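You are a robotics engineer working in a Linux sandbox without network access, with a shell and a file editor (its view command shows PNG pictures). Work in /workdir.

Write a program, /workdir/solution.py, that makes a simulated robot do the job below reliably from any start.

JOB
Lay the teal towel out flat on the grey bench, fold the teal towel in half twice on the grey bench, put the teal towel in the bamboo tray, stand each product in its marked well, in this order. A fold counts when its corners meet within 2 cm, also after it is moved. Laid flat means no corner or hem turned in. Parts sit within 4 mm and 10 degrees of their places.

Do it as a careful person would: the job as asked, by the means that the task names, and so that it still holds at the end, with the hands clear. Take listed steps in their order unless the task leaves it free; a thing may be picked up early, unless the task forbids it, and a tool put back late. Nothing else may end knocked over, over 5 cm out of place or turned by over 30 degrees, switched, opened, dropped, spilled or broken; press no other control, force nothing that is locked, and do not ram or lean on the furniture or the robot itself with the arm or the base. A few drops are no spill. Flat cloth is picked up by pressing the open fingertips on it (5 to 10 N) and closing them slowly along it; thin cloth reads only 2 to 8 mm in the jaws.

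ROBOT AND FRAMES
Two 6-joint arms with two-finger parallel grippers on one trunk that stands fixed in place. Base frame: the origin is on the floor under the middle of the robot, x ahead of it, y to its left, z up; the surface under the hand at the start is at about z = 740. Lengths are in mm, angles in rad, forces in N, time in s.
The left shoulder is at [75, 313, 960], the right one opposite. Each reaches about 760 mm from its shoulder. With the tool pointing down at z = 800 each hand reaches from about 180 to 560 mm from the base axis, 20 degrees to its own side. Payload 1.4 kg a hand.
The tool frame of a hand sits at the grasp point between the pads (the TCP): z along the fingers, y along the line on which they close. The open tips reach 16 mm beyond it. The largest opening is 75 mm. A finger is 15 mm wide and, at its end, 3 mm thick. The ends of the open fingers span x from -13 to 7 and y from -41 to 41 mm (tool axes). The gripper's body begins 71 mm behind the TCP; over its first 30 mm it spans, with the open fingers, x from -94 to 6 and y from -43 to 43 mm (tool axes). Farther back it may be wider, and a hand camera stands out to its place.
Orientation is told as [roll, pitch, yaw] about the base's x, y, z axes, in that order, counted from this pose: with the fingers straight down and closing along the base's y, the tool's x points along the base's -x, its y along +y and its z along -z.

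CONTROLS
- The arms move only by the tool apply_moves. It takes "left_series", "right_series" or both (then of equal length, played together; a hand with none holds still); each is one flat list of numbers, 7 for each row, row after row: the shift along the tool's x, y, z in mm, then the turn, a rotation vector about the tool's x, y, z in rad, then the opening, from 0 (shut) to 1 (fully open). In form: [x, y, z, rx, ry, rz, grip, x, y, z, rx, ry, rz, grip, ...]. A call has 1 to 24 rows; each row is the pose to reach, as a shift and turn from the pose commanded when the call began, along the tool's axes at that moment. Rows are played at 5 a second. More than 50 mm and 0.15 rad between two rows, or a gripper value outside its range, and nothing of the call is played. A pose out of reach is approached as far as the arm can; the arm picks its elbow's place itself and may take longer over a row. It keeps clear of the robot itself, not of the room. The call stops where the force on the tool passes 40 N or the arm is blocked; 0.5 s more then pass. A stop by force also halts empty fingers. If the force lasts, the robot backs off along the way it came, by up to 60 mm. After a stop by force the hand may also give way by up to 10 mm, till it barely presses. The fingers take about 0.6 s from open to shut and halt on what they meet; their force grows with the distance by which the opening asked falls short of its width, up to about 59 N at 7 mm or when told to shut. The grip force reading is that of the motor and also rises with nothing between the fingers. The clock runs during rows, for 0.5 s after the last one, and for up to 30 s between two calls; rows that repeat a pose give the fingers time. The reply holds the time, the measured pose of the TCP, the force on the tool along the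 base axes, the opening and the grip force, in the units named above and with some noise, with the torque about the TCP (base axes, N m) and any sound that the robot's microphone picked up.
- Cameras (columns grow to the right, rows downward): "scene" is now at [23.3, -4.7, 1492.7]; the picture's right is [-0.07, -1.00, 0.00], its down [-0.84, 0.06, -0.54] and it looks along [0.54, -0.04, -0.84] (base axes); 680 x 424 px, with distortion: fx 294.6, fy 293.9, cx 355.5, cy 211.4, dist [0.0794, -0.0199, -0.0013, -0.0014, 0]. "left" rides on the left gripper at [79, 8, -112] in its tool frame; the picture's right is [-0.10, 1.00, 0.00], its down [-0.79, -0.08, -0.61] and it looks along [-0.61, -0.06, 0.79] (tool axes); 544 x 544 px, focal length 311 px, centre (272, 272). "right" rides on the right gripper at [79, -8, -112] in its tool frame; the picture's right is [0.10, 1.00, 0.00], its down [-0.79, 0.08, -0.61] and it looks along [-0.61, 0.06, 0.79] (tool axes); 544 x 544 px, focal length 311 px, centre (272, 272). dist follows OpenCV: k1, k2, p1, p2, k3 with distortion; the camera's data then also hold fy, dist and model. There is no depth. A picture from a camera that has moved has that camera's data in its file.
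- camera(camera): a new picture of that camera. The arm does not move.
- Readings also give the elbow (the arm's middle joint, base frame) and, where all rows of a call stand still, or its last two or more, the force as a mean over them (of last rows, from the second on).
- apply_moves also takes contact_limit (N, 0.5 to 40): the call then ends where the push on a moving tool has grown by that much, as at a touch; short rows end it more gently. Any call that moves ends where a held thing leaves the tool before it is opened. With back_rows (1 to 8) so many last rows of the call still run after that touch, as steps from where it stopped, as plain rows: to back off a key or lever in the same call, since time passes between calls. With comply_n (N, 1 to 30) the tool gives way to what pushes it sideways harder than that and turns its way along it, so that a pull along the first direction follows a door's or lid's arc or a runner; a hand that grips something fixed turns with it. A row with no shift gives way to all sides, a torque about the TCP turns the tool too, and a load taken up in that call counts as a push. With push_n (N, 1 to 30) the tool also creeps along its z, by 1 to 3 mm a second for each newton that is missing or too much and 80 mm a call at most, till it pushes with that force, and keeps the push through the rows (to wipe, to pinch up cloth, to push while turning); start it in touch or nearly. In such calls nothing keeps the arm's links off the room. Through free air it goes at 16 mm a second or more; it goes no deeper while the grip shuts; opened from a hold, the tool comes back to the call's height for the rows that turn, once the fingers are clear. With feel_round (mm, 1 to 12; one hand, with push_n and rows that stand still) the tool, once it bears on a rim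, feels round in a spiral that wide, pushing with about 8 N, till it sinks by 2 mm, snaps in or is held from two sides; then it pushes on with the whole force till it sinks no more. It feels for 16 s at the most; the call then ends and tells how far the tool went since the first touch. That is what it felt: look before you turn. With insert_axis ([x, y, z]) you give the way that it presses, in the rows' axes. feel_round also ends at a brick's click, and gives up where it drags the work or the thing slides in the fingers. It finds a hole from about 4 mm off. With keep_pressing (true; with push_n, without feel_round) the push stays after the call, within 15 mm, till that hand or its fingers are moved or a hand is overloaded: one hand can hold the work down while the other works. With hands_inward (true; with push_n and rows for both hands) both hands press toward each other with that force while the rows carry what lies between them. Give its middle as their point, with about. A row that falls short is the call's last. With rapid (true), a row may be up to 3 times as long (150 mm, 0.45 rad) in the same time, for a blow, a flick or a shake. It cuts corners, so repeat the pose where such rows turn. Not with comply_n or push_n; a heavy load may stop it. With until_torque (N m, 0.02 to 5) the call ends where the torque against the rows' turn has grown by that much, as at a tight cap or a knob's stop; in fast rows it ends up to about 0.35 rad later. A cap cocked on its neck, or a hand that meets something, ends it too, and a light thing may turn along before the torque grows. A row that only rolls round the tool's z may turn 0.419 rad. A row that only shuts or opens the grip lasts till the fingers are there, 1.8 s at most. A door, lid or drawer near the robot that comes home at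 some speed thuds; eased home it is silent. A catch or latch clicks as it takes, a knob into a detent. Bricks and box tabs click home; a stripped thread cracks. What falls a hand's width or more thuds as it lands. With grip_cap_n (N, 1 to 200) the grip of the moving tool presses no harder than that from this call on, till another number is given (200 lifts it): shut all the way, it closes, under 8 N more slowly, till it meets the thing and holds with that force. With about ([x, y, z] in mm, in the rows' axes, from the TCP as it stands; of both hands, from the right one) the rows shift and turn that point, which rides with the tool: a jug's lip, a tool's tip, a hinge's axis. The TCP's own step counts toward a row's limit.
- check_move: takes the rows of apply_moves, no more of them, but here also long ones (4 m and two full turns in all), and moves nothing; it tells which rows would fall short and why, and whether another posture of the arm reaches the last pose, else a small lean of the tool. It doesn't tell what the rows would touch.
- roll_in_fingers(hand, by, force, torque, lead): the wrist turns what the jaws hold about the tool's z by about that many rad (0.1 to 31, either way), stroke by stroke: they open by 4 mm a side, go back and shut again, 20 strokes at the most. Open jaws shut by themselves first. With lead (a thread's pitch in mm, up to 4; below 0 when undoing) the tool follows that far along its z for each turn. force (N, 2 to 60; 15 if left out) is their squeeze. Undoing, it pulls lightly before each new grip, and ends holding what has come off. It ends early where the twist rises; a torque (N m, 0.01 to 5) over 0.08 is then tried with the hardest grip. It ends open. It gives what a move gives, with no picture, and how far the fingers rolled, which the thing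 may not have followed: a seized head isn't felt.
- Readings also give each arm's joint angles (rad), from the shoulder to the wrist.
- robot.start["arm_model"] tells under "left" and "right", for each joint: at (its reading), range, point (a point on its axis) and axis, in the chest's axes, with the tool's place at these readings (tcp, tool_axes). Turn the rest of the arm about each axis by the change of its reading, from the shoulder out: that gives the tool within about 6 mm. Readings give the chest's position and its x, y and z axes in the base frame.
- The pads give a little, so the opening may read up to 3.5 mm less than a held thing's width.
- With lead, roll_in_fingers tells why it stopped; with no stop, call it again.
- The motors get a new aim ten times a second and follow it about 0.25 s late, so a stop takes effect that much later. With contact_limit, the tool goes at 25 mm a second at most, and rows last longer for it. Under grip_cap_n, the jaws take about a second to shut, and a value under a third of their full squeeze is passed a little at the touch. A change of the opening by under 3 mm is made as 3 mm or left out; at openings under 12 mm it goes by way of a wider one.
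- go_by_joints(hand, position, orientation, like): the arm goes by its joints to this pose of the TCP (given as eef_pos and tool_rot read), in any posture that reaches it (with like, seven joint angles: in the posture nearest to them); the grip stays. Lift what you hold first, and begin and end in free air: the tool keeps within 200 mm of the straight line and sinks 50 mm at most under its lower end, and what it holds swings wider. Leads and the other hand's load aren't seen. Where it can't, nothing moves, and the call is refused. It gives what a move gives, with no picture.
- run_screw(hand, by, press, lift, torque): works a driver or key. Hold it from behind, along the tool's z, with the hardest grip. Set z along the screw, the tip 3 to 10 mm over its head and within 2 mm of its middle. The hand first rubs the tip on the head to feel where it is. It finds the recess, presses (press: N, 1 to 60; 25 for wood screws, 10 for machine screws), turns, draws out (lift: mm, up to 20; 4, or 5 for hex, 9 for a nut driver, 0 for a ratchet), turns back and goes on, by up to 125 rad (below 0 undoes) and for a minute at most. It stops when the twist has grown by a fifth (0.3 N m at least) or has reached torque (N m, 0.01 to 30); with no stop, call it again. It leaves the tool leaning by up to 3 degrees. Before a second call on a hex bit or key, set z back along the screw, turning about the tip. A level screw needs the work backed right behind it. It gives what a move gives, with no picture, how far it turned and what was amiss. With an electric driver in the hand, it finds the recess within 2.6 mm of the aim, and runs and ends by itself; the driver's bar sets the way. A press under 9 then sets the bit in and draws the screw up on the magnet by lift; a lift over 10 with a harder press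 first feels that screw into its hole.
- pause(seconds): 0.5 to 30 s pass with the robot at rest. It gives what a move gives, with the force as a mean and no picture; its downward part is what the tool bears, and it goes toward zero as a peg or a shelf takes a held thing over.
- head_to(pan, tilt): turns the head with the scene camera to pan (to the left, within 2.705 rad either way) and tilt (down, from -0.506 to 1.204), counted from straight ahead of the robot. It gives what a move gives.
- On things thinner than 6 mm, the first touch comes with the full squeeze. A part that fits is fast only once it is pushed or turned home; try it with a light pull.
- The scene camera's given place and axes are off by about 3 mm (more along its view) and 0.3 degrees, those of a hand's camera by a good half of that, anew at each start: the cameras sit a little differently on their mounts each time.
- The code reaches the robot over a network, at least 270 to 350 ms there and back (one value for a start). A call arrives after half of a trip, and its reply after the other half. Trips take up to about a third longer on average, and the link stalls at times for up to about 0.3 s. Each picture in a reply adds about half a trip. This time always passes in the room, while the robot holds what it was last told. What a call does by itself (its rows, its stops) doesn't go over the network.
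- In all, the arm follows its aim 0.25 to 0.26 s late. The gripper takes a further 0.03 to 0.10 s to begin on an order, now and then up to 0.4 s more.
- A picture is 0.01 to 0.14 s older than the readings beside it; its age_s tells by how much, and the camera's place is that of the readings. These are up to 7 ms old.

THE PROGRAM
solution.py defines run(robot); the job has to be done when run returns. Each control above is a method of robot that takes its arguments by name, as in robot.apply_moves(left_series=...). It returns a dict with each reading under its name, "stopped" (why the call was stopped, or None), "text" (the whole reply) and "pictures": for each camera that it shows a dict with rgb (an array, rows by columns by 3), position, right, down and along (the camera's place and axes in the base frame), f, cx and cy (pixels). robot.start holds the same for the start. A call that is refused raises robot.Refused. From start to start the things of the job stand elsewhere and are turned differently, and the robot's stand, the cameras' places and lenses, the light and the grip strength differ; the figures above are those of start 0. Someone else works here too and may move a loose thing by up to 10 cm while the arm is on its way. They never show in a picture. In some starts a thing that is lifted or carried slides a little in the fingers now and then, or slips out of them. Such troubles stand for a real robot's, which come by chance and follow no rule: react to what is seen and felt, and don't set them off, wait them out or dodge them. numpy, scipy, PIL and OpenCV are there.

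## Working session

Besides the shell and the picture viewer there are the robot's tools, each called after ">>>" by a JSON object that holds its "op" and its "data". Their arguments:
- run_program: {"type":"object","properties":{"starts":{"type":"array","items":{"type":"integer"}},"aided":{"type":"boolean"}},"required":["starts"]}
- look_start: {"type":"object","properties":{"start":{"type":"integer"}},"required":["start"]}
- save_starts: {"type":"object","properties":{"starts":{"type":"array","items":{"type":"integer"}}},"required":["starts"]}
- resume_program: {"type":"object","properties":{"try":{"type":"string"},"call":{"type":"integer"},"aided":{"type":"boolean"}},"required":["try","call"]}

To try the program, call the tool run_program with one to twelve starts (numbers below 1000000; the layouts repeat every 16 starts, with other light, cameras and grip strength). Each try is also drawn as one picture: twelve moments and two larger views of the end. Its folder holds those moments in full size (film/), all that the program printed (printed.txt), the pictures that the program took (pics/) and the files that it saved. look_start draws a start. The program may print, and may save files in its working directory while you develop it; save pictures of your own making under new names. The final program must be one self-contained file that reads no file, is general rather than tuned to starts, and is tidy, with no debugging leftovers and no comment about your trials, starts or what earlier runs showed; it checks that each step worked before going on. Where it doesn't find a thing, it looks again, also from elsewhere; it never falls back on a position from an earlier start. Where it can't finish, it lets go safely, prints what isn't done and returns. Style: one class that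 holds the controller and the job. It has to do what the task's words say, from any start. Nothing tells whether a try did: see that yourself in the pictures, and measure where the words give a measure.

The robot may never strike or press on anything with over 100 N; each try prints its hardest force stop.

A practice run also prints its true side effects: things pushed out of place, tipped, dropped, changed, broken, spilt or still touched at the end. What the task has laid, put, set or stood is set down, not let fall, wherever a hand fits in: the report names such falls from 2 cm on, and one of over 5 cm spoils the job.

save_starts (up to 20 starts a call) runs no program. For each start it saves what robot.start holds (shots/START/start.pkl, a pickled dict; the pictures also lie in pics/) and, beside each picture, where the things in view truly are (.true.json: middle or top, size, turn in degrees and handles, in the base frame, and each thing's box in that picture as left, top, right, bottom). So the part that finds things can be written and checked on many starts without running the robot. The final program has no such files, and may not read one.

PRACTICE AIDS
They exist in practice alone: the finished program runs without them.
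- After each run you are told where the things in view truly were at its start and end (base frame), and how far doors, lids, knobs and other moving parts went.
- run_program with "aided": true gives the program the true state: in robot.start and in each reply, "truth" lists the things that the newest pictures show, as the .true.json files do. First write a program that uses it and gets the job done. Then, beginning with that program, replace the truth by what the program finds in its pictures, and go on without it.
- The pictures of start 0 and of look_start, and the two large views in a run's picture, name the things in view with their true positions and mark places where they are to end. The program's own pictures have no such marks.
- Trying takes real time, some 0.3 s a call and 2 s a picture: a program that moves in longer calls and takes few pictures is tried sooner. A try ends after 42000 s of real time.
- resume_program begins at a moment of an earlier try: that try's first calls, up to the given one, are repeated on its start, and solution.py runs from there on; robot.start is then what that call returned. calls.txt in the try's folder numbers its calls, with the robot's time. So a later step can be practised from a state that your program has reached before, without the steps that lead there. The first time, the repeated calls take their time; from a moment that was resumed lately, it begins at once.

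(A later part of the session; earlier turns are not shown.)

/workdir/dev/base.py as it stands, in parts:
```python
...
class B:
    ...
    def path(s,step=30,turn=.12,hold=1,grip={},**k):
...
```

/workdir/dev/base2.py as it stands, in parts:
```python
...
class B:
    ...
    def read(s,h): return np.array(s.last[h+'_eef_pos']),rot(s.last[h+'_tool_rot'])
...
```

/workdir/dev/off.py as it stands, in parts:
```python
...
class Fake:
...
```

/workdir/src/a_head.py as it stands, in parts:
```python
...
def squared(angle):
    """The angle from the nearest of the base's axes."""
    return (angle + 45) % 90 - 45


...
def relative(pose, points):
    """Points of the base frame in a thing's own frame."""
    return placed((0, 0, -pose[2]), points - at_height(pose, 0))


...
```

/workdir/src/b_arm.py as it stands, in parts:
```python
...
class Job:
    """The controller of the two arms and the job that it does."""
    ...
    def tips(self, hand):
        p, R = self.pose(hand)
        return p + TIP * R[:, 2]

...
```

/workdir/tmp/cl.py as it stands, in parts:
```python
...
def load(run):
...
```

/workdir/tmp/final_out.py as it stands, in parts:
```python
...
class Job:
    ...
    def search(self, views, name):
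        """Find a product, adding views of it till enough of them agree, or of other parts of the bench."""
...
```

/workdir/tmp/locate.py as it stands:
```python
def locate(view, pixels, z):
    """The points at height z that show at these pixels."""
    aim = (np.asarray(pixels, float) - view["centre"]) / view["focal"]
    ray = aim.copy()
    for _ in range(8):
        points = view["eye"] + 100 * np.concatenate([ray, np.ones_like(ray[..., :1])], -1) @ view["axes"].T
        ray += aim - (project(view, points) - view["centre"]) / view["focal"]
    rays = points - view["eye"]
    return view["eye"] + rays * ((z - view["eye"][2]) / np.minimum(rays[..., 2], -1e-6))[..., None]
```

View /workdir/tmp/a.png

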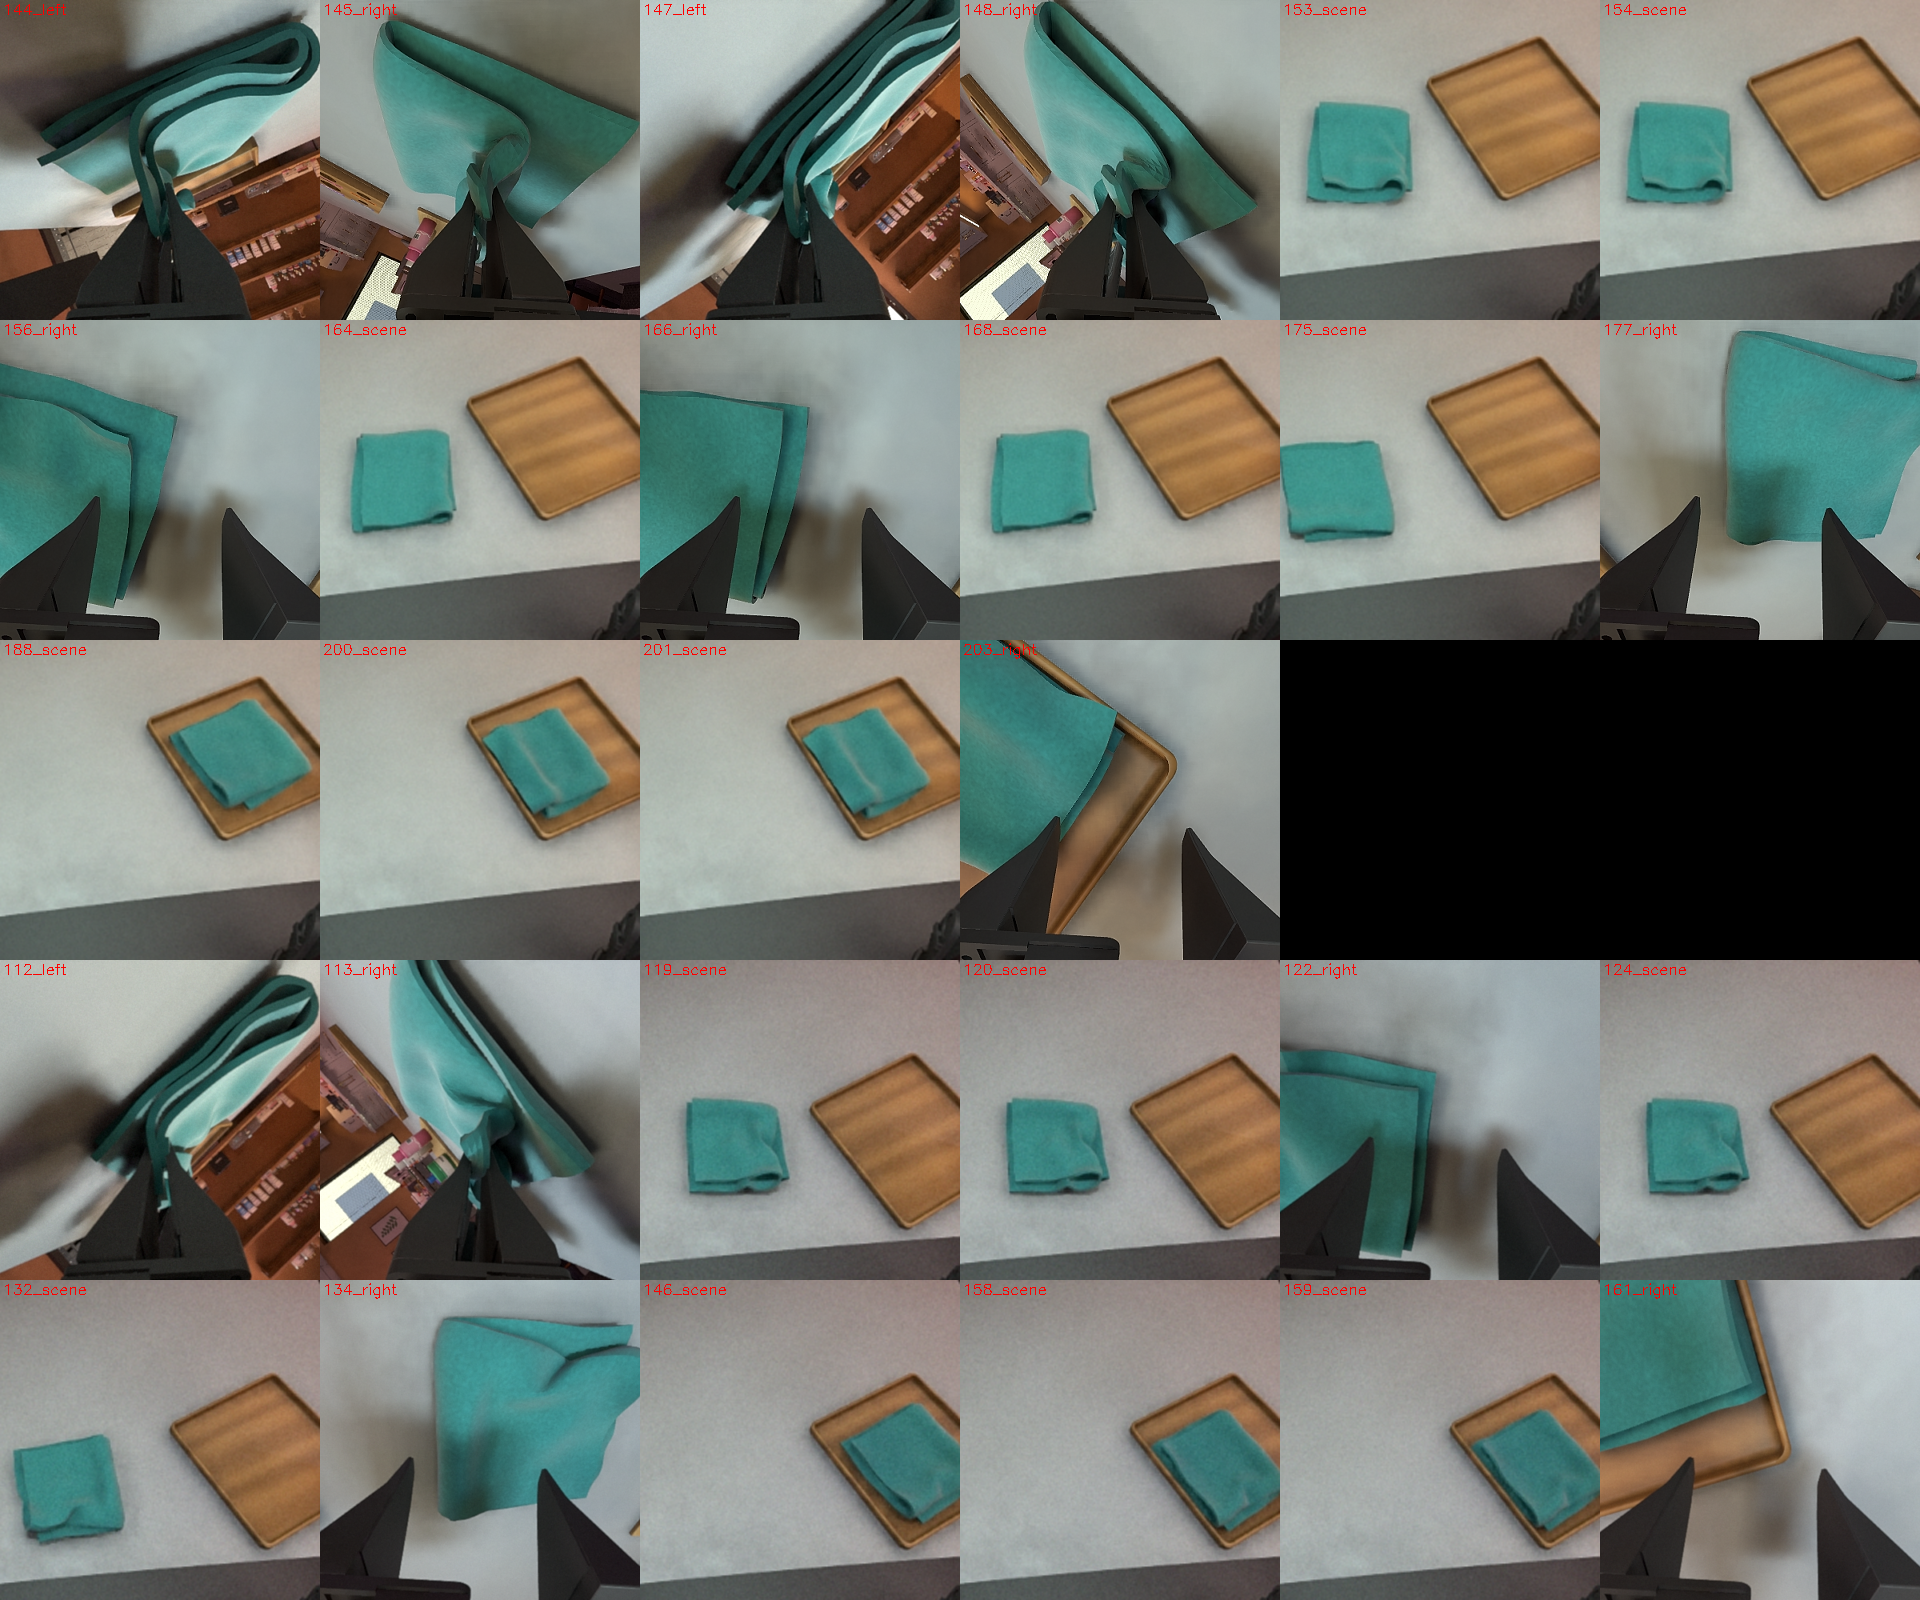

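```bash
cd /workdir && cat dev/dbg.py | head -90; cat tmp/fl.py; ls tmp/*.py | tail -50 | tr '\n' ' '; grep -n "def survey_products" -A48 src/*.py | cut -d- -f3-
```

```text
import pickle, time, traceback
np.set_printoptions(suppress=True,linewidth=220,precision=1)
class Spy:
    def __init__(s,robot): s.r=robot; s.start=robot.start; s.Refused=robot.Refused; s.log=open('log.tmp','wb'); s.n=0; s.truth={}; s.job=None; s.out=open('out.txt','w'); s.states={}; s.t0=time.time()
    def p(s,*a): print(*a,file=s.out,flush=True)
    def __getattr__(s,name):
        def f(**k):
            import sys
            fr=sys._getframe(1); where=[]
            while fr and len(where)<7: where.append(fr.f_code.co_name); fr=fr.f_back
            where=[w for w in where if w not in('play','move','f','run','main','<module>','<dictcomp>','<listcomp>')][:3]
            r=getattr(s.r,name)(**k); s.n+=1; j=s.job
            pickle.dump((name,k,r,j and pickle.dumps((j.errors,j.mounts,j.things,j.products)),where,s.n),s.log)
            for t in r.get('truth',[]): s.truth[t['name']]=t
            if name=='camera':
                t={t['name']:t for t in r.get('truth',[])}.get('teal towel')
                s.p(s.n,'cam',k['camera'],'/'.join(where),*([np.array(t['own_corners']).astype(int).tolist(),t['top_z'],t['lies_open']] if t and SHOW_TOWEL else []))
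            if name=='apply_moves' and j:
                old=j.reading; j.reading=r
                x=[l for l in r['text'].split('\n') if l and not l.startswith(('left_','right_','clock','chest','head','left joints','right joints','stops so far'))]
                for h in HANDS:
                    if h+'_series' in k:
                        p,R=j.pose(h); q,Q=j.aim(h)
                        s.p(s.n,r['clock'],'/'.join(where),h[0],'tips',j.tips(h),'err',p-q,np.degrees(rotvec(R@Q.T)),'F',r[h+'_contact_force'],'gap',r[h+'_finger_gap'])
                if x: s.p('     >>',x)
                j.reading=old
            return r
        return f
    def mark(s,tag):
        j=s.job; s.states[tag]=(s.n,pickle.dumps({k:v for k,v in j.__dict__.items() if k!='robot' and not callable(v)})); s.p('==== MARK',tag,s.n,j.reading.get('clock'),round(time.time()-s.t0))
    def save(s):
        s.log.close(); f=open('log.tmp','rb'); L=[]
        while f.peek(1): L.append(pickle.load(f))
        open('log.tmp','wb').close()
        pickle.dump((s.start,L),open('log.pkl','wb')); pickle.dump(s.states,open('states.pkl','wb'))
SHOW_TOWEL=True
def run(robot):
    spy=Spy(robot); global STATE; STATE=None
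    if STATES and robot.start.get('clock',1)>0:
        def far(st):
            r=pickle.loads(st[1])['reading']
            if 'left_eef_pos' in robot.start: return sum(np.abs(np.array(r[k])-robot.start[k]).sum() for k in('left_eef_pos','right_eef_pos','clock'))
            return np.abs(np.array(next(iter(robot.start['pictures'].values()))['position'])-pickle.loads(st[1]).get('_eye',0)).sum()
        STATE=min(STATES,key=far); spy.p('RESUME',STATE[2],far(STATE),list(robot.start)[:8])
    if STATE:
        j=Job.__new__(Job); j.__dict__.update(pickle.loads(STATE[1])); j.robot=spy; spy.n=STATE[0]
    else: j=Job(spy)
    spy.job=j
    try: main(j,spy)
    except Exception as e: print('EXC',repr(e)[:150]); spy.p(traceback.format_exc())
    spy.save()
"fl.py WHERE RUN[:lo:hi]... top views of scene pictures"
exec(open('/workdir/dev/off.py').read())
exec(open("/workdir/tmp/locate.py").read())
def scenes(run,pat,cams=('scene',)):
    lo,hi=0,9999
    if ':' in run: run,lo,hi=(run.split(':')+[9999])[:3]; lo,hi=int(lo),int(hi)
    d=glob.glob(f'/workdir/runs/{run.replace("_","_*")}')[0]
    st,log=pickle.load(open(d+'/log.pkl','rb')); f=Fake(st if 'left_eef_pos' in st else next(q[2] for q in log if 'left_eef_pos' in q[2])); j=Job(f)
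    for n,k,r,state,where,i in log:
        if 'left_eef_pos' in r: j.reading=r
        if n=='camera' and k['camera'] in cams and any(p in '/'.join(where) for p in pat.split(',')) and lo<=i<=hi:
            j.errors,j.mounts,j.things,_=pickle.loads(state); f.nxt=r; v=j.look(k['camera']); v['n']=i; v['run']=d[-3:]; v['where']=where
            v['c']=next((np.array(t['own_corners']) for t in r.get('truth',[]) if t['name']=='teal towel'),None)
            yield j,v
def topview(v,step=2.2,y0=-60):
    g=ground(150,640,y0-245,y0+245,744,step).transpose(1,0,2)[::-1,::-1]
    im=np.ascontiguousarray((sample(v['rgb'],project(v,g))[...,::-1]*230).clip(0,255).astype('u1'))
    if v['c'] is not None:
        for k,c in enumerate(locate(v,project(v,v['c']),744)): cv2.circle(im,(int((g[0,0,1]-c[1])/step),int((g[0,0,0]-c[0])/step)),2,[(0,0,255),(0,255,255)][k%2],-1)
    cv2.putText(im,f"{v['run']}:{v['n']} {v.get('txt','')}",(2,11),0,0.4,(0,0,0),1,cv2.LINE_AA)
    return im
if __name__=='__main__':
    ims=[]
    for run in sys.argv[2:]:
        for j,v in scenes(run,sys.argv[1]):
            a=j.towel_quad(v)[2]; v['txt']='%d'%(100*a)
            if v['n']>15 and a>float(os.environ.get('A',0)): ims.append(topview(v,float(os.environ.get('S',2.5))))
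    sheet(ims,int(os.environ.get('W',9))); print(len(ims))
tmp/sr3.py tmp/sr4.py tmp/sr5.py tmp/st.py tmp/sv.py tmp/t1.py tmp/t10.py tmp/t11.py tmp/t12.py tmp/t13.py tmp/t14.py tmp/t15.py tmp/t16.py tmp/t17.py tmp/t18.py tmp/t19.py tmp/t2.py tmp/t20.py tmp/t21.py tmp/t22.py tmp/t23.py tmp/t3.py tmp/t4.py tmp/t5.py tmp/t6.py tmp/t7.py tmp/t8.py tmp/t9.py tmp/te.py tmp/th.py tmp/tp.py tmp/tq.py tmp/tr.py tmp/tr2.py tmp/tv.py tmp/tw.py tmp/ty.py tmp/v1.py tmp/v2.py tmp/v3.py tmp/v4.py tmp/v5.py tmp/v6.py tmp/v65.py tmp/v66.py tmp/v7.py tmp/vp.py tmp/z.py tmp/z2.py tmp/zs.py src/g_place.py:41:    def survey_products(self):
        """Find the caddy and the products, each product in two pictures of the left hand's camera if possible."""
        views = [self.survey(["caddy"])]
        loose = [self.products[name] if self.products else self.find_product(views, name)[0]
                 for name in SHAPES if name not in self.stood]
        if loose:
            views += [self.view_from(np.median(loose, 0)[:3], i) for i in range(3)]
        for i in range(3):
            views.append(self.view_from(at_height(self.things["caddy"], CADDY_TOP), i))
            if self.products:
                self.see_caddy(views[-1])
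        if not self.products:
            self.fit(views, FURNITURE, (14, 8, 5, 3, 2, 2), ["left"])
        for name in SHAPES:
            pose, scores = self.search(views, name)
            self.products[name] = righted(pose)
            self.stood.discard(name)
            if self.seated(name) and scores[1:].max() > 0.12:
                self.stood.add(name)
            self.robot.found(name, pose, scores)

    def lower(self, point, goal, tolerance):
        """Bring a point that rides with the left hand down to a goal. Friction holds the joints back alike whenever
        they arrive from above, so each correction is a new descent. Tells whether nothing was in the way."""
        for _ in range(5):
            p, R = self.pose("left")
            error = goal - p - R @ point
            if np.linalg.norm(error * [1, 1, 0.25]) < tolerance:
                break
            if np.linalg.norm(self.aim("left")[0] - p) > 18 or not self.move(
                    {"left": [self.aim("left", error + 18 * UP), self.aim("left", error)]}, step=10):
                return False
        return True

    def sight(self, name, reach):
        """Correct the pose of the product that is about to be taken. Tells whether it is there and leans as thought."""
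        view, guess = self.look("left"), self.products[name]
        self.hide_products(view, name)
        freedom = np.diag([5, 5, 1.5 + 3.5 * guess[5], 0.1, 0.1, 0.02])
        pose, score = self.see_product(view, name, guess, freedom[:3 if guess[5] == 1 else 6], (reach, reach, 4), 0.011)
        if score < 0.45 and reach > 4:  # it may lean more than it seemed to
            near = guess + np.random.default_rng(0).normal(size=(3000, 6)) @ freedom * 1.2
            other = self.refine_product(view, name, self.fit_product([view], name, near, (2.5, 1.2))[0], freedom)
            if other[1] > max(0.5, score + 0.15):
                pose, score = other
        self.robot.p('SIGHT', name, pose - guess, round(score, 2))
        if score > 0.27:
            self.products[name] = righted(pose)
        return score > 0.27 and np.linalg.norm(pose[3:] - guess[3:]) < 0.15
```

```bash
cd /workdir && sed -n 1,40p src/g_place.py; cat src/d_wares.py; ls runs/113_start338/pics | grep png | sort -n | tr '\n' ' ' | cut -c900-
```

```text
    def destination(self, name, tilt, direct):
        """The pose in which a product held at this tilt is put down, the hand's orientation there, and whether that
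        is directly in its well. If not, it is a free spot from which the product can be taken anew."""
        def clear(pose, tilts):
            return overall(self.clearances(name, pose, tilts, list(self.products.items())))

        radius, height = SHAPES[name][:2]
        pose = self.seat(name)
        direct = direct and clear(pose, [tilt]).max() > TIGHT - 3
        if not direct:
            spot = max(((x, self.lane + y) for x in (380, 450) for y in (70, 10)), key=lambda spot: min(
                120, *(np.linalg.norm(other[:2] - spot) for other in self.products.values())))
            onward = clear(pose, TILTS).max(1)
            poses = [np.r_[spot, BENCH + radius, heading(angle)] for angle in range(0, 360, 30)]
            pose = max([np.r_[spot, BENCH + height / 2, UP]] + poses, key=lambda pose: min(
                clear(pose, [tilt]).max(), np.minimum(clear(pose, TILTS).max(1), onward).max()))
        return pose, self.grasp(name, pose, SPINS[clear(pose, [tilt]).argmax()], tilt)[1], direct

    # -------------------------------------------------------------- handling the products

    def view_from(self, target, index):
        """The left hand camera's picture of a target from one of three sides."""
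        far = np.linalg.norm((target - arm_base("left"))[:2]) > 480
        self.travel({"left": self.viewpoint("left", target, *(FAR_VIEWS if far else NEAR_VIEWS)[index])}, opening=OPEN)
        return self.look("left")

    def search(self, views, name):
        """Find a product, adding views of it till enough of them agree, or of other parts of the bench."""
        places = [(420, 420), (420, 130), (620, 420), (400, -80), (620, 0), (300, 300)]
        aimed = 0
        while True:
            pose, scores = self.find_product(views, name)
            agreeing = (scores[1:] > 0.12).sum()
            if agreeing >= 2 - (name in self.stood) + (pose[5] < 0.99) or aimed == 5 or not places:
                return pose, scores
            likely = agreeing or aimed < 1 + 2 * (name in self.stood)
            views.append(self.view_from(pose[:3] if likely else at_height(places.pop(0), CADDY_TOP), aimed % 3))
            aimed += bool(likely)


    # -------------------------------------------------------------- seeing the products
    # A product's pose is six numbers: its middle, and its axis from foot to cap.

    def likeness(self, view, name, blur):
        """A map of the view's edges (by their doubled angle) and of how much it has the colour of a product's cap."""
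        if "edges" not in view:
            smooth = cv2.GaussianBlur(np.log(view["rgb"] + 0.1).astype("f4"), (0, 0), 0.8)
            smooth += smooth - smooth.mean(2, keepdims=True)  # steps in colour count double
            gx, gy = (cv2.Sobel(smooth, -1, i, 1 - i) / 8 for i in (1, 0))
            tensor = np.dstack([(gx * gx - gy * gy).sum(2), (2 * gx * gy).sum(2)])
            tensor /= (np.linalg.norm(tensor, axis=2, keepdims=True) + 0.02 ** 2) ** 0.8
            view["edges"] = tensor * cv2.erode(view["clear"], None)[..., None]
        off = np.linalg.norm(chroma(view["rgb"]) - chroma(SHAPES[name][3]), axis=2)
        colour = view["clear"] * (view["rgb"].max(2) > 0.3) / (1 + (off / 0.2) ** 4)
        return cv2.GaussianBlur(np.dstack([view["edges"], colour]).astype("f4"), (0, 0), blur)

    def product_scores(self, view, likeness, name, poses):
        """How well a view bears out each of these poses of a product: both its sides, its ends and its cap's colour."""
        points, directions, faces, inside = product_model(name)
        middles, axes = poses[:, :3], unit(poses[:, 3:])
        towards = unit(view["eye"] - middles)
        across = unit(np.cross(towards, axes))
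        frames = np.stack([across, np.cross(axes, across), axes], 1)
        pixels, ahead, within = (project(view, middles[:, None] + own @ frames)
                                 for own in (points, points + 0.5 * directions, inside))
        dx, dy = np.moveaxis(ahead - pixels, -1, 0)
        length = np.hypot(dx, dy) + 1e-6
        edges = sample(likeness, pixels)
        strength = (edges[..., 0] * (dy * dy - dx * dx) - edges[..., 1] * 2 * dx * dy) / length ** 2
        weights = length * (faces * (towards * axes).sum(1, keepdims=True) >= 0)
        whole, *parts = ((strength * weights)[:, i].sum(1) / weights[:, i].sum(1) for i in np.s_[:, :7, 7:14, 14:])
        return (0.5 * whole + 0.8 * np.min(parts, 0)) * (0.1 + sample(likeness, within)[..., 2].mean(1))

    def surface(self, points):
        """The height of the caddy or the bench under these points."""
        own = relative(self.things["caddy"], points)
        return np.where((abs(own[:, :2]) < (100, 65)).all(1), CADDY_TOP, BENCH)

    def product_prior(self, name, poses):
        """How much a fit counts at these poses of a product: it is mostly upright and never sunk in wood, and the
        caddy's many edges can pass for it."""
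        rise = unit(poses[:, 3:])[:, 2]
        in_well = (rise > 0.995) & (np.linalg.norm(poses[:, :3] - self.seat(name)[:3], axis=1) < 6)
        by_caddy = (abs(relative(self.things["caddy"], poses[:, :3])[:, :2]) < (122, 87)).all(1)
        loose = (underside(name, poses) > self.surface(poses[:, :3]) - 8) * (1 + 0.3 * (rise > 0.85) - 0.35 * by_caddy)
        return np.where(in_well, 1.5 + (name in self.stood), loose)

    def fit_product(self, views, name, poses, spreads):
        """From these first guesses, the product's pose that fits the views best, and its score in each view. The
        spreads are the sizes of the changes to try, round by round."""
        chance = np.random.default_rng(0)
        for spread in spreads:
            maps = [self.likeness(view, name, max(0.5, spread * (0.3 if view["camera"] == "scene" else 0.9)))
                    for view in views]
            for _ in range(3):
                scores = np.hstack([[self.product_scores(view, likeness, name, poses[i:i + 2000])
                                     for view, likeness in zip(views, maps)] for i in range(0, len(poses), 2000)])
                order = np.argsort(-scores.sum(0) * self.product_prior(name, poses))
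                best, score = poses[order[0]], scores[:, order[0]]
                cells = np.round(poses[order[:3000], :3] / (2 * spread))
                poses = poses[order[np.sort(np.unique(cells, axis=0, return_index=True)[1])[:int(6 + 10 * spread)]]]
                changes = chance.normal(0, spread, (len(poses) * 60, 6)) * np.repeat([1, 0.04], 3)
                changes[::3, 3:] = 0
                poses = np.r_[poses, np.tile(poses, (60, 1)) + changes * chance.uniform(0.2, 1, (len(changes), 1))]
        return np.r_[best[:3], unit(best[3:])], score

    def find_product(self, views, name):
        """Search the bench for a product that stands or lies; gives its pose and its score in each view."""
        radius, height = SHAPES[name][:2]
        spots = ground(240, 800, -200, 600, 0, 5).reshape(-1, 3)
        spots[:, 2] = self.surface(spots)
        guesses = np.array([np.c_[spots + middle * UP, np.tile(axis, (len(spots), 1))] for middle, axis in
                            [(6 + height / 2, UP)] + [(3 + radius, heading(angle)) for angle in range(0, 360, 20)]])
        caps = guesses[..., :3] + (height / 2 - 4) * guesses[..., 3:]
        cue = 0
        for view in views:
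            cues = sample(self.likeness(view, name, 4), np.array([project(view, row) for row in caps]))
            cue += cues[..., 2] * np.linalg.norm(cues[..., :2], axis=-1) ** 0.5
        order = np.argsort(-cue)
        guesses = np.concatenate([own[order[i, :800 if i else 6000]] for i, own in enumerate(guesses)])
        known = [self.seat(name), self.products.get(name, guesses[0])]
        return self.fit_product(views, name, np.r_[known, guesses], (4, 2.5, 1.2))

    def refine_product(self, view, name, guess, freedom):
        """Fit a product's outline to a view; the rows of freedom are the likely changes of the guessed pose.
        Gives the pose and how well its sides, its foot and its cap match."""
        amounts = np.zeros(len(freedom))
        for span in (6, 4, 3, 2, 2):
            pose = guess + amounts @ freedom
            points, normals, parts = product_outline(name, pose, view["eye"])
            spots = project(view, points)
            push = np.stack([project(view, points + 0.01 * d) - spots for d in np.eye(3)], 1) / 0.01
            across = unit((normals[..., None] * push).sum(1))
            pixels, strength, visible = self.trace(view, spots, across, span)
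            colours = sample(view["rgb"], np.array([pixels - 3 * across, pixels + 3 * across]))
            inside, outside = np.linalg.norm(chroma(colours) - chroma(SHAPES[name][3]), axis=2)
            strength *= (parts != 1) | (inside < outside + 0.12)  # the foot has the cap's colour
            error, push = ((spots - pixels) * across).sum(1), (push * across[:, None]).sum(2)
            jacobian = np.c_[push, push * ((points - pose[:3]) @ pose[3:])[:, None]] @ freedom.T
            weight = (strength > 0) * (1 + (error / (0.5 * span)) ** 2) ** -2 / (0.6 * span) ** 2
            amounts -= np.linalg.solve(np.eye(len(freedom)) + jacobian.T @ (jacobian * weight[:, None]),
                                       amounts + jacobian.T @ (weight * error))
        pose = guess + amounts @ freedom
        matches = np.bincount(parts, np.tanh(4 * strength) / (1 + error ** 2), 3)
        shares = (matches + 1) / (np.bincount(parts, visible, 3) + 3)
        return np.r_[pose[:3], unit(pose[3:])], (shares + 0.05).prod() ** (1 / 3) - 0.05

    def see_product(self, view, name, guess, freedom, reach, cost):
        """The best outline fit from first guesses within reach of this one: across it, along it and in depth.
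        Each mm that a fit lies off the guess costs it so much of its score."""
        ray = unit(guess[:3] - view["eye"])
        across = unit(np.cross(guess[3:], ray))
        axes = np.c_[[across, np.cross(ray, across), ray], np.zeros((3, 3))]
        fits = [self.refine_product(view, name, guess + shift @ axes, freedom)
                for shift in product(*(range(-size, size + 1, 4) for size in reach))]
        return max(((pose, score - cost * np.linalg.norm(pose - guess)) for pose, score in fits), key=lambda f: f[1])

    def hide_products(self, view, before=None):
        """Leave out the parts of a view that the products cover: all of them, or those that stand before one."""
        rim = np.array([heading(angle) for angle in range(0, 360, 30)])
        distances = {name: np.linalg.norm((pose[:3] - view["eye"])[:2]) for name, pose in self.products.items()}
        for name, pose in self.products.items():
            radius, height = SHAPES[name][:2]
            points = np.r_[(radius + 2) * rim - height / 2 * UP, (radius + 2) * rim + (height / 2 + 2) * UP]
            points = pose[:3] + points @ swing(UP, pose[3:]).T
            ahead = ((points - view["eye"]) @ view["axes"][:, 2]).min() > 10
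            if ahead and distances[name] < distances.get(before, np.inf):
                cv2.fillConvexPoly(view["clear"], cv2.convexHull(project(view, points).astype("i4")), 0)

    def see_caddy(self, view):
        """Fit the caddy to a close view, in which the products hide a part of it. Tells whether it was found."""
        start, clear = self.things["caddy"], view["clear"].copy()
        self.hide_products(view)
        for shift in sorted(product(range(-12, 13, 6), repeat=2), key=np.linalg.norm):
            self.things["caddy"], view["slack"] = start + [*shift, 0], np.zeros(6)
            self.aim_camera(view)
            if self.fit([view], ["caddy"], (8, 8, 5, 3, 2), slack=3)[0] > 0.6:
                break
            self.things["caddy"] = start
        view["clear"] = clear
        return self.things["caddy"] is not start
_left.png 245_left.png 247_left.png 254_left.png 257_left.png 261_left.png 265_left.png 274_left.png 277_left.png 283_left.png 287_left.png 298_left.png 301_left.png 306_left.png 308_left.png 318_scene.png 320_left.png 322_left.png 324_left.png 326_left.png 328_left.png 331_left.png 333_left.png 335_left.png 337_left.png 339_left.png 341_left.png 345_left.png 347_left.png 350_scene.png 352_left.png 354_left.png 356_left.png 358_left.png 360_left.png 362_left.png 365_left.png 367_scene.png 369_left.png 371_left.png 373_left.png 375_left.png 377_left.png 379_left.png 381_left.png 384_scene.png 386_left.png 388_left.png 390_left.png 392_left.png 394_left.png 396_left.png 398_left.png 401_scene.png 403_left.png 405_left.png 407_left.png 409_left.png 411_left.png 413_left.png 415_left.png 418_scene.png 420_left.png 422_left.png 424_left.png 426_left.png 428_left.png 430_left.png 432_left.png 434_left.png 437_left.png 439_scene.png 441_left.png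 443_left.png 445_left.png 447_left.png 449_left.png 451_left.png 453_left.png 455_scene.png 457_left.png 459_left.png 461_left.png 463_left.png 465_left.png 467_left.png 469_left.png 
```

```bash
cd /workdir && cat > tmp/pu.py <<'E'
exec(open('/workdir/dev/off.py').read())
import re
for d in sorted(sum((glob.glob('/workdir/runs/%s_*'%r) for r in sys.argv[1:]),[])):
    if not os.path.exists(d+'/log.pkl'): continue
    st,log=pickle.load(open(d+'/log.pkl','rb')); j=Job(Fake(st if 'left_eef_pos' in st else next(q[2] for q in log if 'left_eef_pos' in q[2])))
    T={}; last=None; far=None; order=None
    out=open(d+'/out.txt').read()
    for n,k,r,state,where,i in log:
        for t in r.get('truth',[]): T[t['name']]=t
        if 'bamboo tray' not in T: continue
        t=T['bamboo tray']; f=[*t['centre'][:2],squared(t['yaw'])]
        if 'left_eef_pos' in r: j.reading=r
        if n=='apply_moves' and 'sweep_tray' in where:
            j.errors=pickle.loads(state)[0]; y=relative(f,j.tips('right'))[1]
            if j.tips('right')[2]<765: far=y if far is None else max(far,y)
        if n=='camera' and k['camera']=='scene':
            c=relative(f,np.array(T['teal towel']['own_corners']))
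            if abs(c[:,:2]).max()<135 and np.ptp(c[:,:2],axis=0).max()<60:
                if last is None: order=np.argsort(c[:,2])
                if last is None or abs(c-last).max()>1.5:
                    last=c; c=c[order]
                    m=re.search(r'PEEK tray right (%d|%d|%d) (\S+)\n(?:.*\n){0,4}?HID (\S+) (\S+)\nWALL (\S+)'%(i+2,i+3,i+4),out)
                    print(d[-12:-9],d[-3:],i,'to %4s'%('' if far is None else round(far)),'y',c[:,1].round().astype(int),'x',(c[:,0]-c[0,0]).round().astype(int),'z',(c[:,2]-745).astype(int),'d%.0f'%np.linalg.norm(c[:,None,:2]-c[:,:2],axis=-1).max(),'A+D %.0f'%(c[0,1]+c[3,1]),*(['m%.0f lag%.0f as%.0f top%.0f'%tuple(map(float,m.groups()[1:]))] if m else []))
                far=None
            else: last=None
E
time python3 tmp/pu.py 107 108 110 111
```

```text
107 256 326 to      y [78 81 86 63] x [0 2 2 7] z [ 3  9 14 27] d23 A+D 141
107 256 337 to  -35 y [101 105 109  88] x [0 1 1 7] z [ 3  9 14 27] d22 A+D 189
107 256 351 to  -19 y [109 111 111  97] x [0 1 1 7] z [ 3  8 14 30] d16 A+D 206
107 256 376 to  -12 y [109 111 112  99] x [0 1 1 6] z [ 3  8 14 36] d14 A+D 208
107 257 149 to      y [68 77 81 65] x [ 0  5 17 14] z [ 3  9 14 24] d22 A+D 133
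107 257 160 to  -35 y [102 110 111  99] x [ 0  5 17 14] z [ 3  9 14 24] d20 A+D 200
107 257 173 to  -23 y [104 111 111 102] x [ 0  6 17 14] z [ 3  9 14 24] d19 A+D 206
107 258 119 to      y [85 89 94 74] x [ 0 -2 -1  0] z [ 4 10 16 30] d20 A+D 159
107 258 130 to  -31 y [109 111 111 100] x [ 0 -2 -1 -1] z [ 4  9 15 31] d12 A+D 209
107 259 129 to      y [71 99 81 88] x [ 0 19  0 14] z [ 2  2  6 13] d33 A+D 160
107 259 140 to  -29 y [ 84 111  94 101] x [ 0 20  1 16] z [ 2  2  6 13] d34 A+D 185
107 265 357 to      y [78 90 83 74] x [ 0 -4 -1 -5] z [ 2  8 12 21] d16 A+D 152
107 265 368 to  -32 y [108 112 112 108] x [ 0 -5 -2 -7] z [ 2  7 13 30] d7 A+D 216
107 266 260 to      y [80 83 89 71] x [0 0 1 7] z [ 2  9 17 30] d19 A+D 150
107 266 271 to  -32 y [107 110 112  99] x [0 0 1 6] z [ 2  9 17 30] d13 A+D 206
107 266 284 to  -20 y [108 111 112 106] x [0 0 0 4] z [ 2  8 17 30] d7 A+D 214
107 271 144 to      y [56 70 83 72] x [ 0  6 20 14] z [ 3  5  6 22] d34 A+D 128
107 271 155 to  -69 y [57 73 86 74] x [ 0  6 20 13] z [ 2  4  5 21] d35 A+D 131
107 271 179 to  -34 y [ 90 105 111 105] x [ 0  5 20 13] z [ 3  5  5 30] d29 A+D 195
108 284 129 to      y [ 92  99 106  92] x [ 0  3 -7  4] z [ 3  9 12 23] d17 A+D 184
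108 284 140 to  -31 y [104 107 111 105] x [ 0  0 -8  2] z [ 6 12 12 35] d13 A+D 209 m9 lag1 as11 top106
108 286 120 to      y [76 86 89 71] x [0 2 4 6] z [ 4 11 17 27] d18 A+D 147
108 286 131 to  -35 y [ 99 109 110  96] x [0 3 5 7] z [ 3 11 17 27] d15 A+D 195 m14 lag6 as11 top95
108 286 146 to  -20 y [104 111 110 103] x [0 1 3 6] z [ 3 10 17 26] d9 A+D 207 m9 lag-3 as12 top101
108 287 150 to      y [70 76 85 68] x [ 0  6  8 10] z [ 3  9 16 25] d17 A+D 138
108 287 161 to  -31 y [101 107 111 102] x [0 6 9 9] z [ 3 10 15 25] d13 A+D 203 m11 lag6 as5 top99
108 287 175 to  -27 y [104 111 111 104] x [0 5 8 8] z [ 3  9 15 34] d11 A+D 208 m8 lag3 as7 top104
108 288 148 to      y [87 91 98 82] x [  0  -1 -12  -1] z [ 3  9 20 22] d19 A+D 169
108 288 159 to  -37 y [104 108 113  97] x [  0  -1 -11  -1] z [ 3  9 22 23] d19 A+D 201 m17 lag8 as9 top95
108 288 174 to  -21 y [111 111 120 113] x [  0  -1 -12  -7] z [ 3 12 23 51] d15 A+D 224 m16 lag-12 as16 top119
108 289 119 to      y [71 75 83 65] x [0 3 1 1] z [ 3  9 15 21] d18 A+D 135
108 289 130 to  -34 y [104 108 111 100] x [0 3 0 0] z [ 3  9 14 21] d11 A+D 204 m13 lag11 as5 top97
108 289 144 to  -20 y [109 112 111 105] x [ 0  3  1 -3] z [ 3  9 15 36] d9 A+D 214 m10 lag2 as8 top103
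108 290 148 to      y [83 90 93 78] x [ 0 -4  3  3] z [ 3 11 18 21] d15 A+D 161
108 290 159 to  -38 y [100 106 110  94] x [ 0 -5  2  3] z [ 3 11 18 20] d16 A+D 194 m15 lag7 as8 top102
108 290 173 to  -27 y [110 111 111 104] x [ 0 -4  3 -2] z [ 3  9 18 48] d9 A+D 214 m11 lag-7 as12 top112
108 291 239 to      y [ 94  99 104  85] x [ 0 -2 -3  3] z [ 2  8 14 26] d20 A+D 179
108 291 250 to  -24 y [111 110 112 105] x [ 0 -1 -1  0] z [ 2  7 14 49] d7 A+D 215 m6 lag-7 as19 top109
108 293 146 to      y [75 82 88 68] x [ 0  4 10  9] z [ 3  9 14 26] d19 A+D 143
108 293 157 to  -32 y [102 108 112  97] x [0 5 9 9] z [ 3  8 14 26] d15 A+D 199 m16 lag7 as12 top94
108 293 172 to  -16 y [110 112 112 103] x [0 5 9 7] z [ 3  8 14 45] d11 A+D 213 m8 lag-10 as21 top105
108 297 119 to      y [80 91 93 83] x [  0 -12  -5 -10] z [ 5  8 14 27] d17 A+D 163
108 297 130 to  -30 y [101 112 111 101] x [  0 -12  -5  -8] z [ 5  7 14 28] d16 A+D 202 m14 lag7 as5 top96
108 297 144 to  -21 y [110 112 111 107] x [  0 -13  -6 -10] z [ 8  7 14 42] d13 A+D 217 m12 lag-1 as7 top100
108 299 141 to      y [80 84 85 68] x [ 0 -2  0  0] z [ 4 10 16 21] d17 A+D 148
108 299 152 to  -32 y [111 112 111 107] x [ 0 -3 -1  0] z [ 4 10 15 21] d5 A+D 219 m6 lag1 as8 top105
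110 284 213 to      y [ 89  94 100  76] x [ 0 -2 -8 -1] z [ 3  8 10 27] d25 A+D 166
110 284 225 to  -38 y [103 107 111  92] x [ 0 -3 -9  1] z [ 3  8  9 28] d21 A+D 195
110 284 237 to  -29 y [105 107 112  96] x [ 0 -3 -9  1] z [ 3  8  9 32] d19 A+D 201
110 284 243 to      y [106 107 111  97] x [  0  -3 -10   1] z [ 3  7  9 28] d17 A+D 203
110 284 254 to      y [103 106 111  96] x [ 0 -3 -9  1] z [ 3  8  9 27] d18 A+D 199
110 286 149 to      y [73 82 88 70] x [0 3 6 4] z [ 3  9 15 20] d18 A+D 143
110 286 161 to  -40 y [ 94 103 110  92] x [0 3 5 4] z [ 3  9 15 20] d18 A+D 186
110 286 173 to  -34 y [ 99 108 111  96] x [0 2 5 2] z [ 3 10 15 20] d15 A+D 195
110 286 190 to      y [ 97 106 111  94] x [0 3 4 3] z [ 3 10 16 20] d17 A+D 191
110 287 134 to      y [60 91 66 79] x [0 4 6 0] z [ 3  4  8 18] d31 A+D 139
110 287 146 to  -40 y [ 89 111  97 107] x [0 3 5 0] z [ 3  4 11 22] d22 A+D 196
110 287 158 to  -31 y [ 99 111 105 116] x [0 4 5 0] z [ 3  3 13 29] d17 A+D 215
110 287 164 to      y [ 99 111 105 117] x [0 4 5 0] z [ 3  3  9 27] d18 A+D 216
110 287 175 to      y [ 97 110 104 115] x [ 0  4  5 -1] z [ 3  3 11 27] d18 A+D 212
110 288 132 to      y [ 84  88 100  81] x [ 0  2 -4  5] z [ 3  8 14 20] d21 A+D 165
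110 288 144 to  -41 y [ 98 103 110  95] x [ 0  1 -4  4] z [ 3  8 14 20] d17 A+D 194
110 288 156 to  -32 y [105 109 110 102] x [ 0  2 -3  3] z [ 3  8 14 29] d10 A+D 208
110 288 162 to      y [105 109 111 103] x [ 0  2 -2  5] z [ 3  8 13 27] d11 A+D 208
110 288 173 to      y [105 108 111 103] x [ 0  2 -2  6] z [ 3  7 12 22] d12 A+D 207
110 289 128 to      y [72 81 90 75] x [0 5 4 6] z [ 3  9 17 21] d18 A+D 147
110 289 140 to  -42 y [ 95 104 112  96] x [0 4 3 5] z [ 3  9 17 21] d17 A+D 191
110 289 152 to  -36 y [ 99 108 112 101] x [0 4 2 4] z [ 3  9 17 21] d13 A+D 200
110 289 169 to      y [ 98 106 112 100] x [0 3 3 4] z [ 3  9 15 21] d14 A+D 197
110 290 139 to      y [80 83 87 68] x [ 0 -5 -1  1] z [ 3 10 16 20] d18 A+D 148
110 290 151 to  -42 y [110 112 112 102] x [ 0 -6 -2  1] z [ 3 10 15 20] d12 A+D 212
110 290 163 to  -33 y [111 112 112 106] x [ 0 -6 -2  0] z [ 3 10 15 21] d8 A+D 217
110 290 180 to      y [111 112 112 103] x [ 0 -7 -2 -2] z [ 3  9 15 20] d11 A+D 214
110 293 140 to      y [76 81 84 67] x [ 0 -2  3  3] z [ 6 12 18 21] d17 A+D 143
110 293 152 to  -40 y [107 112 112  99] x [ 0 -3  1  2] z [ 5 12 18 22] d13 A+D 206
110 293 164 to  -33 y [111 113 115 104] x [ 0 -2  2  3] z [ 3 12 21 23] d10 A+D 216
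110 293 181 to      y [109 112 114  95] x [ 0 -4  1  3] z [ 6 13 20 21] d19 A+D 203
110 297 128 to      y [84 96 97 82] x [ 0 -3  1  0] z [ 4  8 14 21] d15 A+D 167
110 297 140 to  -40 y [107 112 111 106] x [ 0 -4  0 -2] z [ 6  7 13 39] d6 A+D 213
110 297 152 to  -31 y [108 112 111 107] x [ 0 -4  0 -2] z [ 6  7 14 41] d5 A+D 215
110 297 158 to      y [107 112 111 106] x [ 0 -5 -1  1] z [ 2  5 10 30] d8 A+D 214
110 297 169 to      y [107 112 111 104] x [ 0 -5 -1  2] z [ 2  5 10 30] d10 A+D 212
110 302 128 to      y [62 67 80 67] x [ 0 10 19 15] z [ 3  8 13 25] d26 A+D 129
110 302 140 to  -44 y [ 81  87 100  86] x [ 0  9 18 14] z [ 3  8 14 24] d26 A+D 167
110 302 152 to  -36 y [ 91  98 110  96] x [ 0  9 18 14] z [ 3  8 16 25] d26 A+D 188
110 302 158 to      y [ 91  97 110  97] x [ 0  9 18 14] z [ 3  7 12 24] d26 A+D 189
110 302 163 to      y [ 91  98 111  97] x [ 0  9 19 14] z [ 3  8 15 24] d27 A+D 189
110 302 169 to      y [ 92  97 110  88] x [ 0 10 19 15] z [ 3  8 15 26] d26 A+D 180
110 306 120 to      y [76 82 83 63] x [ 0 -4  5  8] z [ 4  8 14 31] d23 A+D 139
110 306 132 to  -41 y [104 109 111  90] x [ 0 -4  5  8] z [ 3  8 13 30] d22 A+D 194
110 306 144 to  -34 y [111 111 111 101] x [ 0 -3  6  5] z [ 3  8 14 41] d12 A+D 212
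110 306 155 to      y [111 111 111 102] x [ 0 -3  7  5] z [ 3  8 14 39] d12 A+D 213
110 306 161 to      y [110 110 111 100] x [ 0 -3  6  4] z [ 3  8 13 36] d13 A+D 210
111 312 139 to      y [78 90 94 84] x [ 0  5 10  5] z [ 3  8 13 20] d19 A+D 162
111 312 150 to  -33 y [ 98 110 111 104] x [0 6 9 6] z [ 3  7 13 20] d15 A+D 203 m9 lag6 as8 top104
111 314 165 to      y [79 79 80 59] x [ 0  6 -2 13] z [ 3  9 23 26] d25 A+D 138
111 314 177 to  -31 y [111 112 113  93] x [ 0  8 -2 14] z [ 3  9 24 26] d25 A+D 205 m26 lag9 as10 top91
111 314 193 to  -18 y [111 111 116 101] x [ 0  7 -1 14] z [ 3  9 26 27] d22 A+D 212 m23 lag-3 as12 top100
111 317 149 to      y [ 92  99 100  85] x [ 0 -2  7  7] z [ 2  8 21 28] d16 A+D 177
111 317 160 to  -48 y [104 110 112  98] x [ 0 -3  5  6] z [ 2  7 21 27] d16 A+D 202
111 317 171 to  -76 y [103 110 112  97] x [ 0 -3  6  6] z [ 2  7 21 27] d16 A+D 200 m15 lag2 as14 top95
111 317 187 to  -38 y [107 112 113 104] x [ 0 -3  6  5] z [ 2  7 21 27] d11 A+D 211
111 317 198 to  -66 y [108 111 112 104] x [ 0 -2  7  6] z [ 3  8 22 28] d10 A+D 212 m10 lag0 as14 top102
111 318 157 to      y [73 78 84 62] x [0 3 2 0] z [ 3  9 16 30] d22 A+D 135
111 318 168 to  -37 y [100 105 110  88] x [0 3 2 1] z [ 3  9 17 30] d22 A+D 188 m19 lag6 as4 top89
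111 318 184 to  -19 y [110 110 110 109] x [ 0  4  2 -4] z [ 3  9 17 52] d8 A+D 219 m10 lag-18 as14 top113
111 319 213 to      y [66 73 77 56] x [ 0 -3  2  5] z [ 3  7 12 23] d21 A+D 122
111 319 224 to  -36 y [107 110 111  97] x [ 0 -3  1  5] z [ 3  7 12 31] d16 A+D 203 m17 lag-1 as11 top94
111 319 240 to  -26 y [107 111 110 102] x [ 0 -3  2  2] z [ 4  7 17 42] d11 A+D 209 m10 lag-7 as13 top102
111 320 122 to      y [89 93 97 78] x [0 5 6 7] z [ 3  9 15 20] d19 A+D 167
111 320 133 to  -30 y [111 111 111 102] x [0 4 7 6] z [ 3  9 15 30] d10 A+D 213 m11 lag0 as14 top100
111 321 121 to      y [77 82 89 75] x [0 2 0 3] z [ 3  9 16 25] d14 A+D 152
111 321 132 to  -30 y [105 109 111 106] x [ 0  3 -1  2] z [ 3  9 16 25] d7 A+D 211 m9 lag7 as6 top105
111 323 145 to      y [60 99 76 90] x [ 0  5 -1  1] z [ 2  2  4 16] d40 A+D 149
111 323 156 to  -31 y [ 80 111  90 109] x [ 0  6 -1  1] z [ 8  2  2 13] d32 A+D 189 m8 lag3 as18 top109
111 324 154 to      y [71 80 84 68] x [0 2 9 7] z [ 3 10 22 24] d16 A+D 139
111 324 165 to  -30 y [102 111 112  98] x [ 0  2 10  8] z [ 3 10 22 25] d14 A+D 201 m14 lag7 as9 top96
real	0m11.058s
user	0m1.724s
sys	0m1.740s
```

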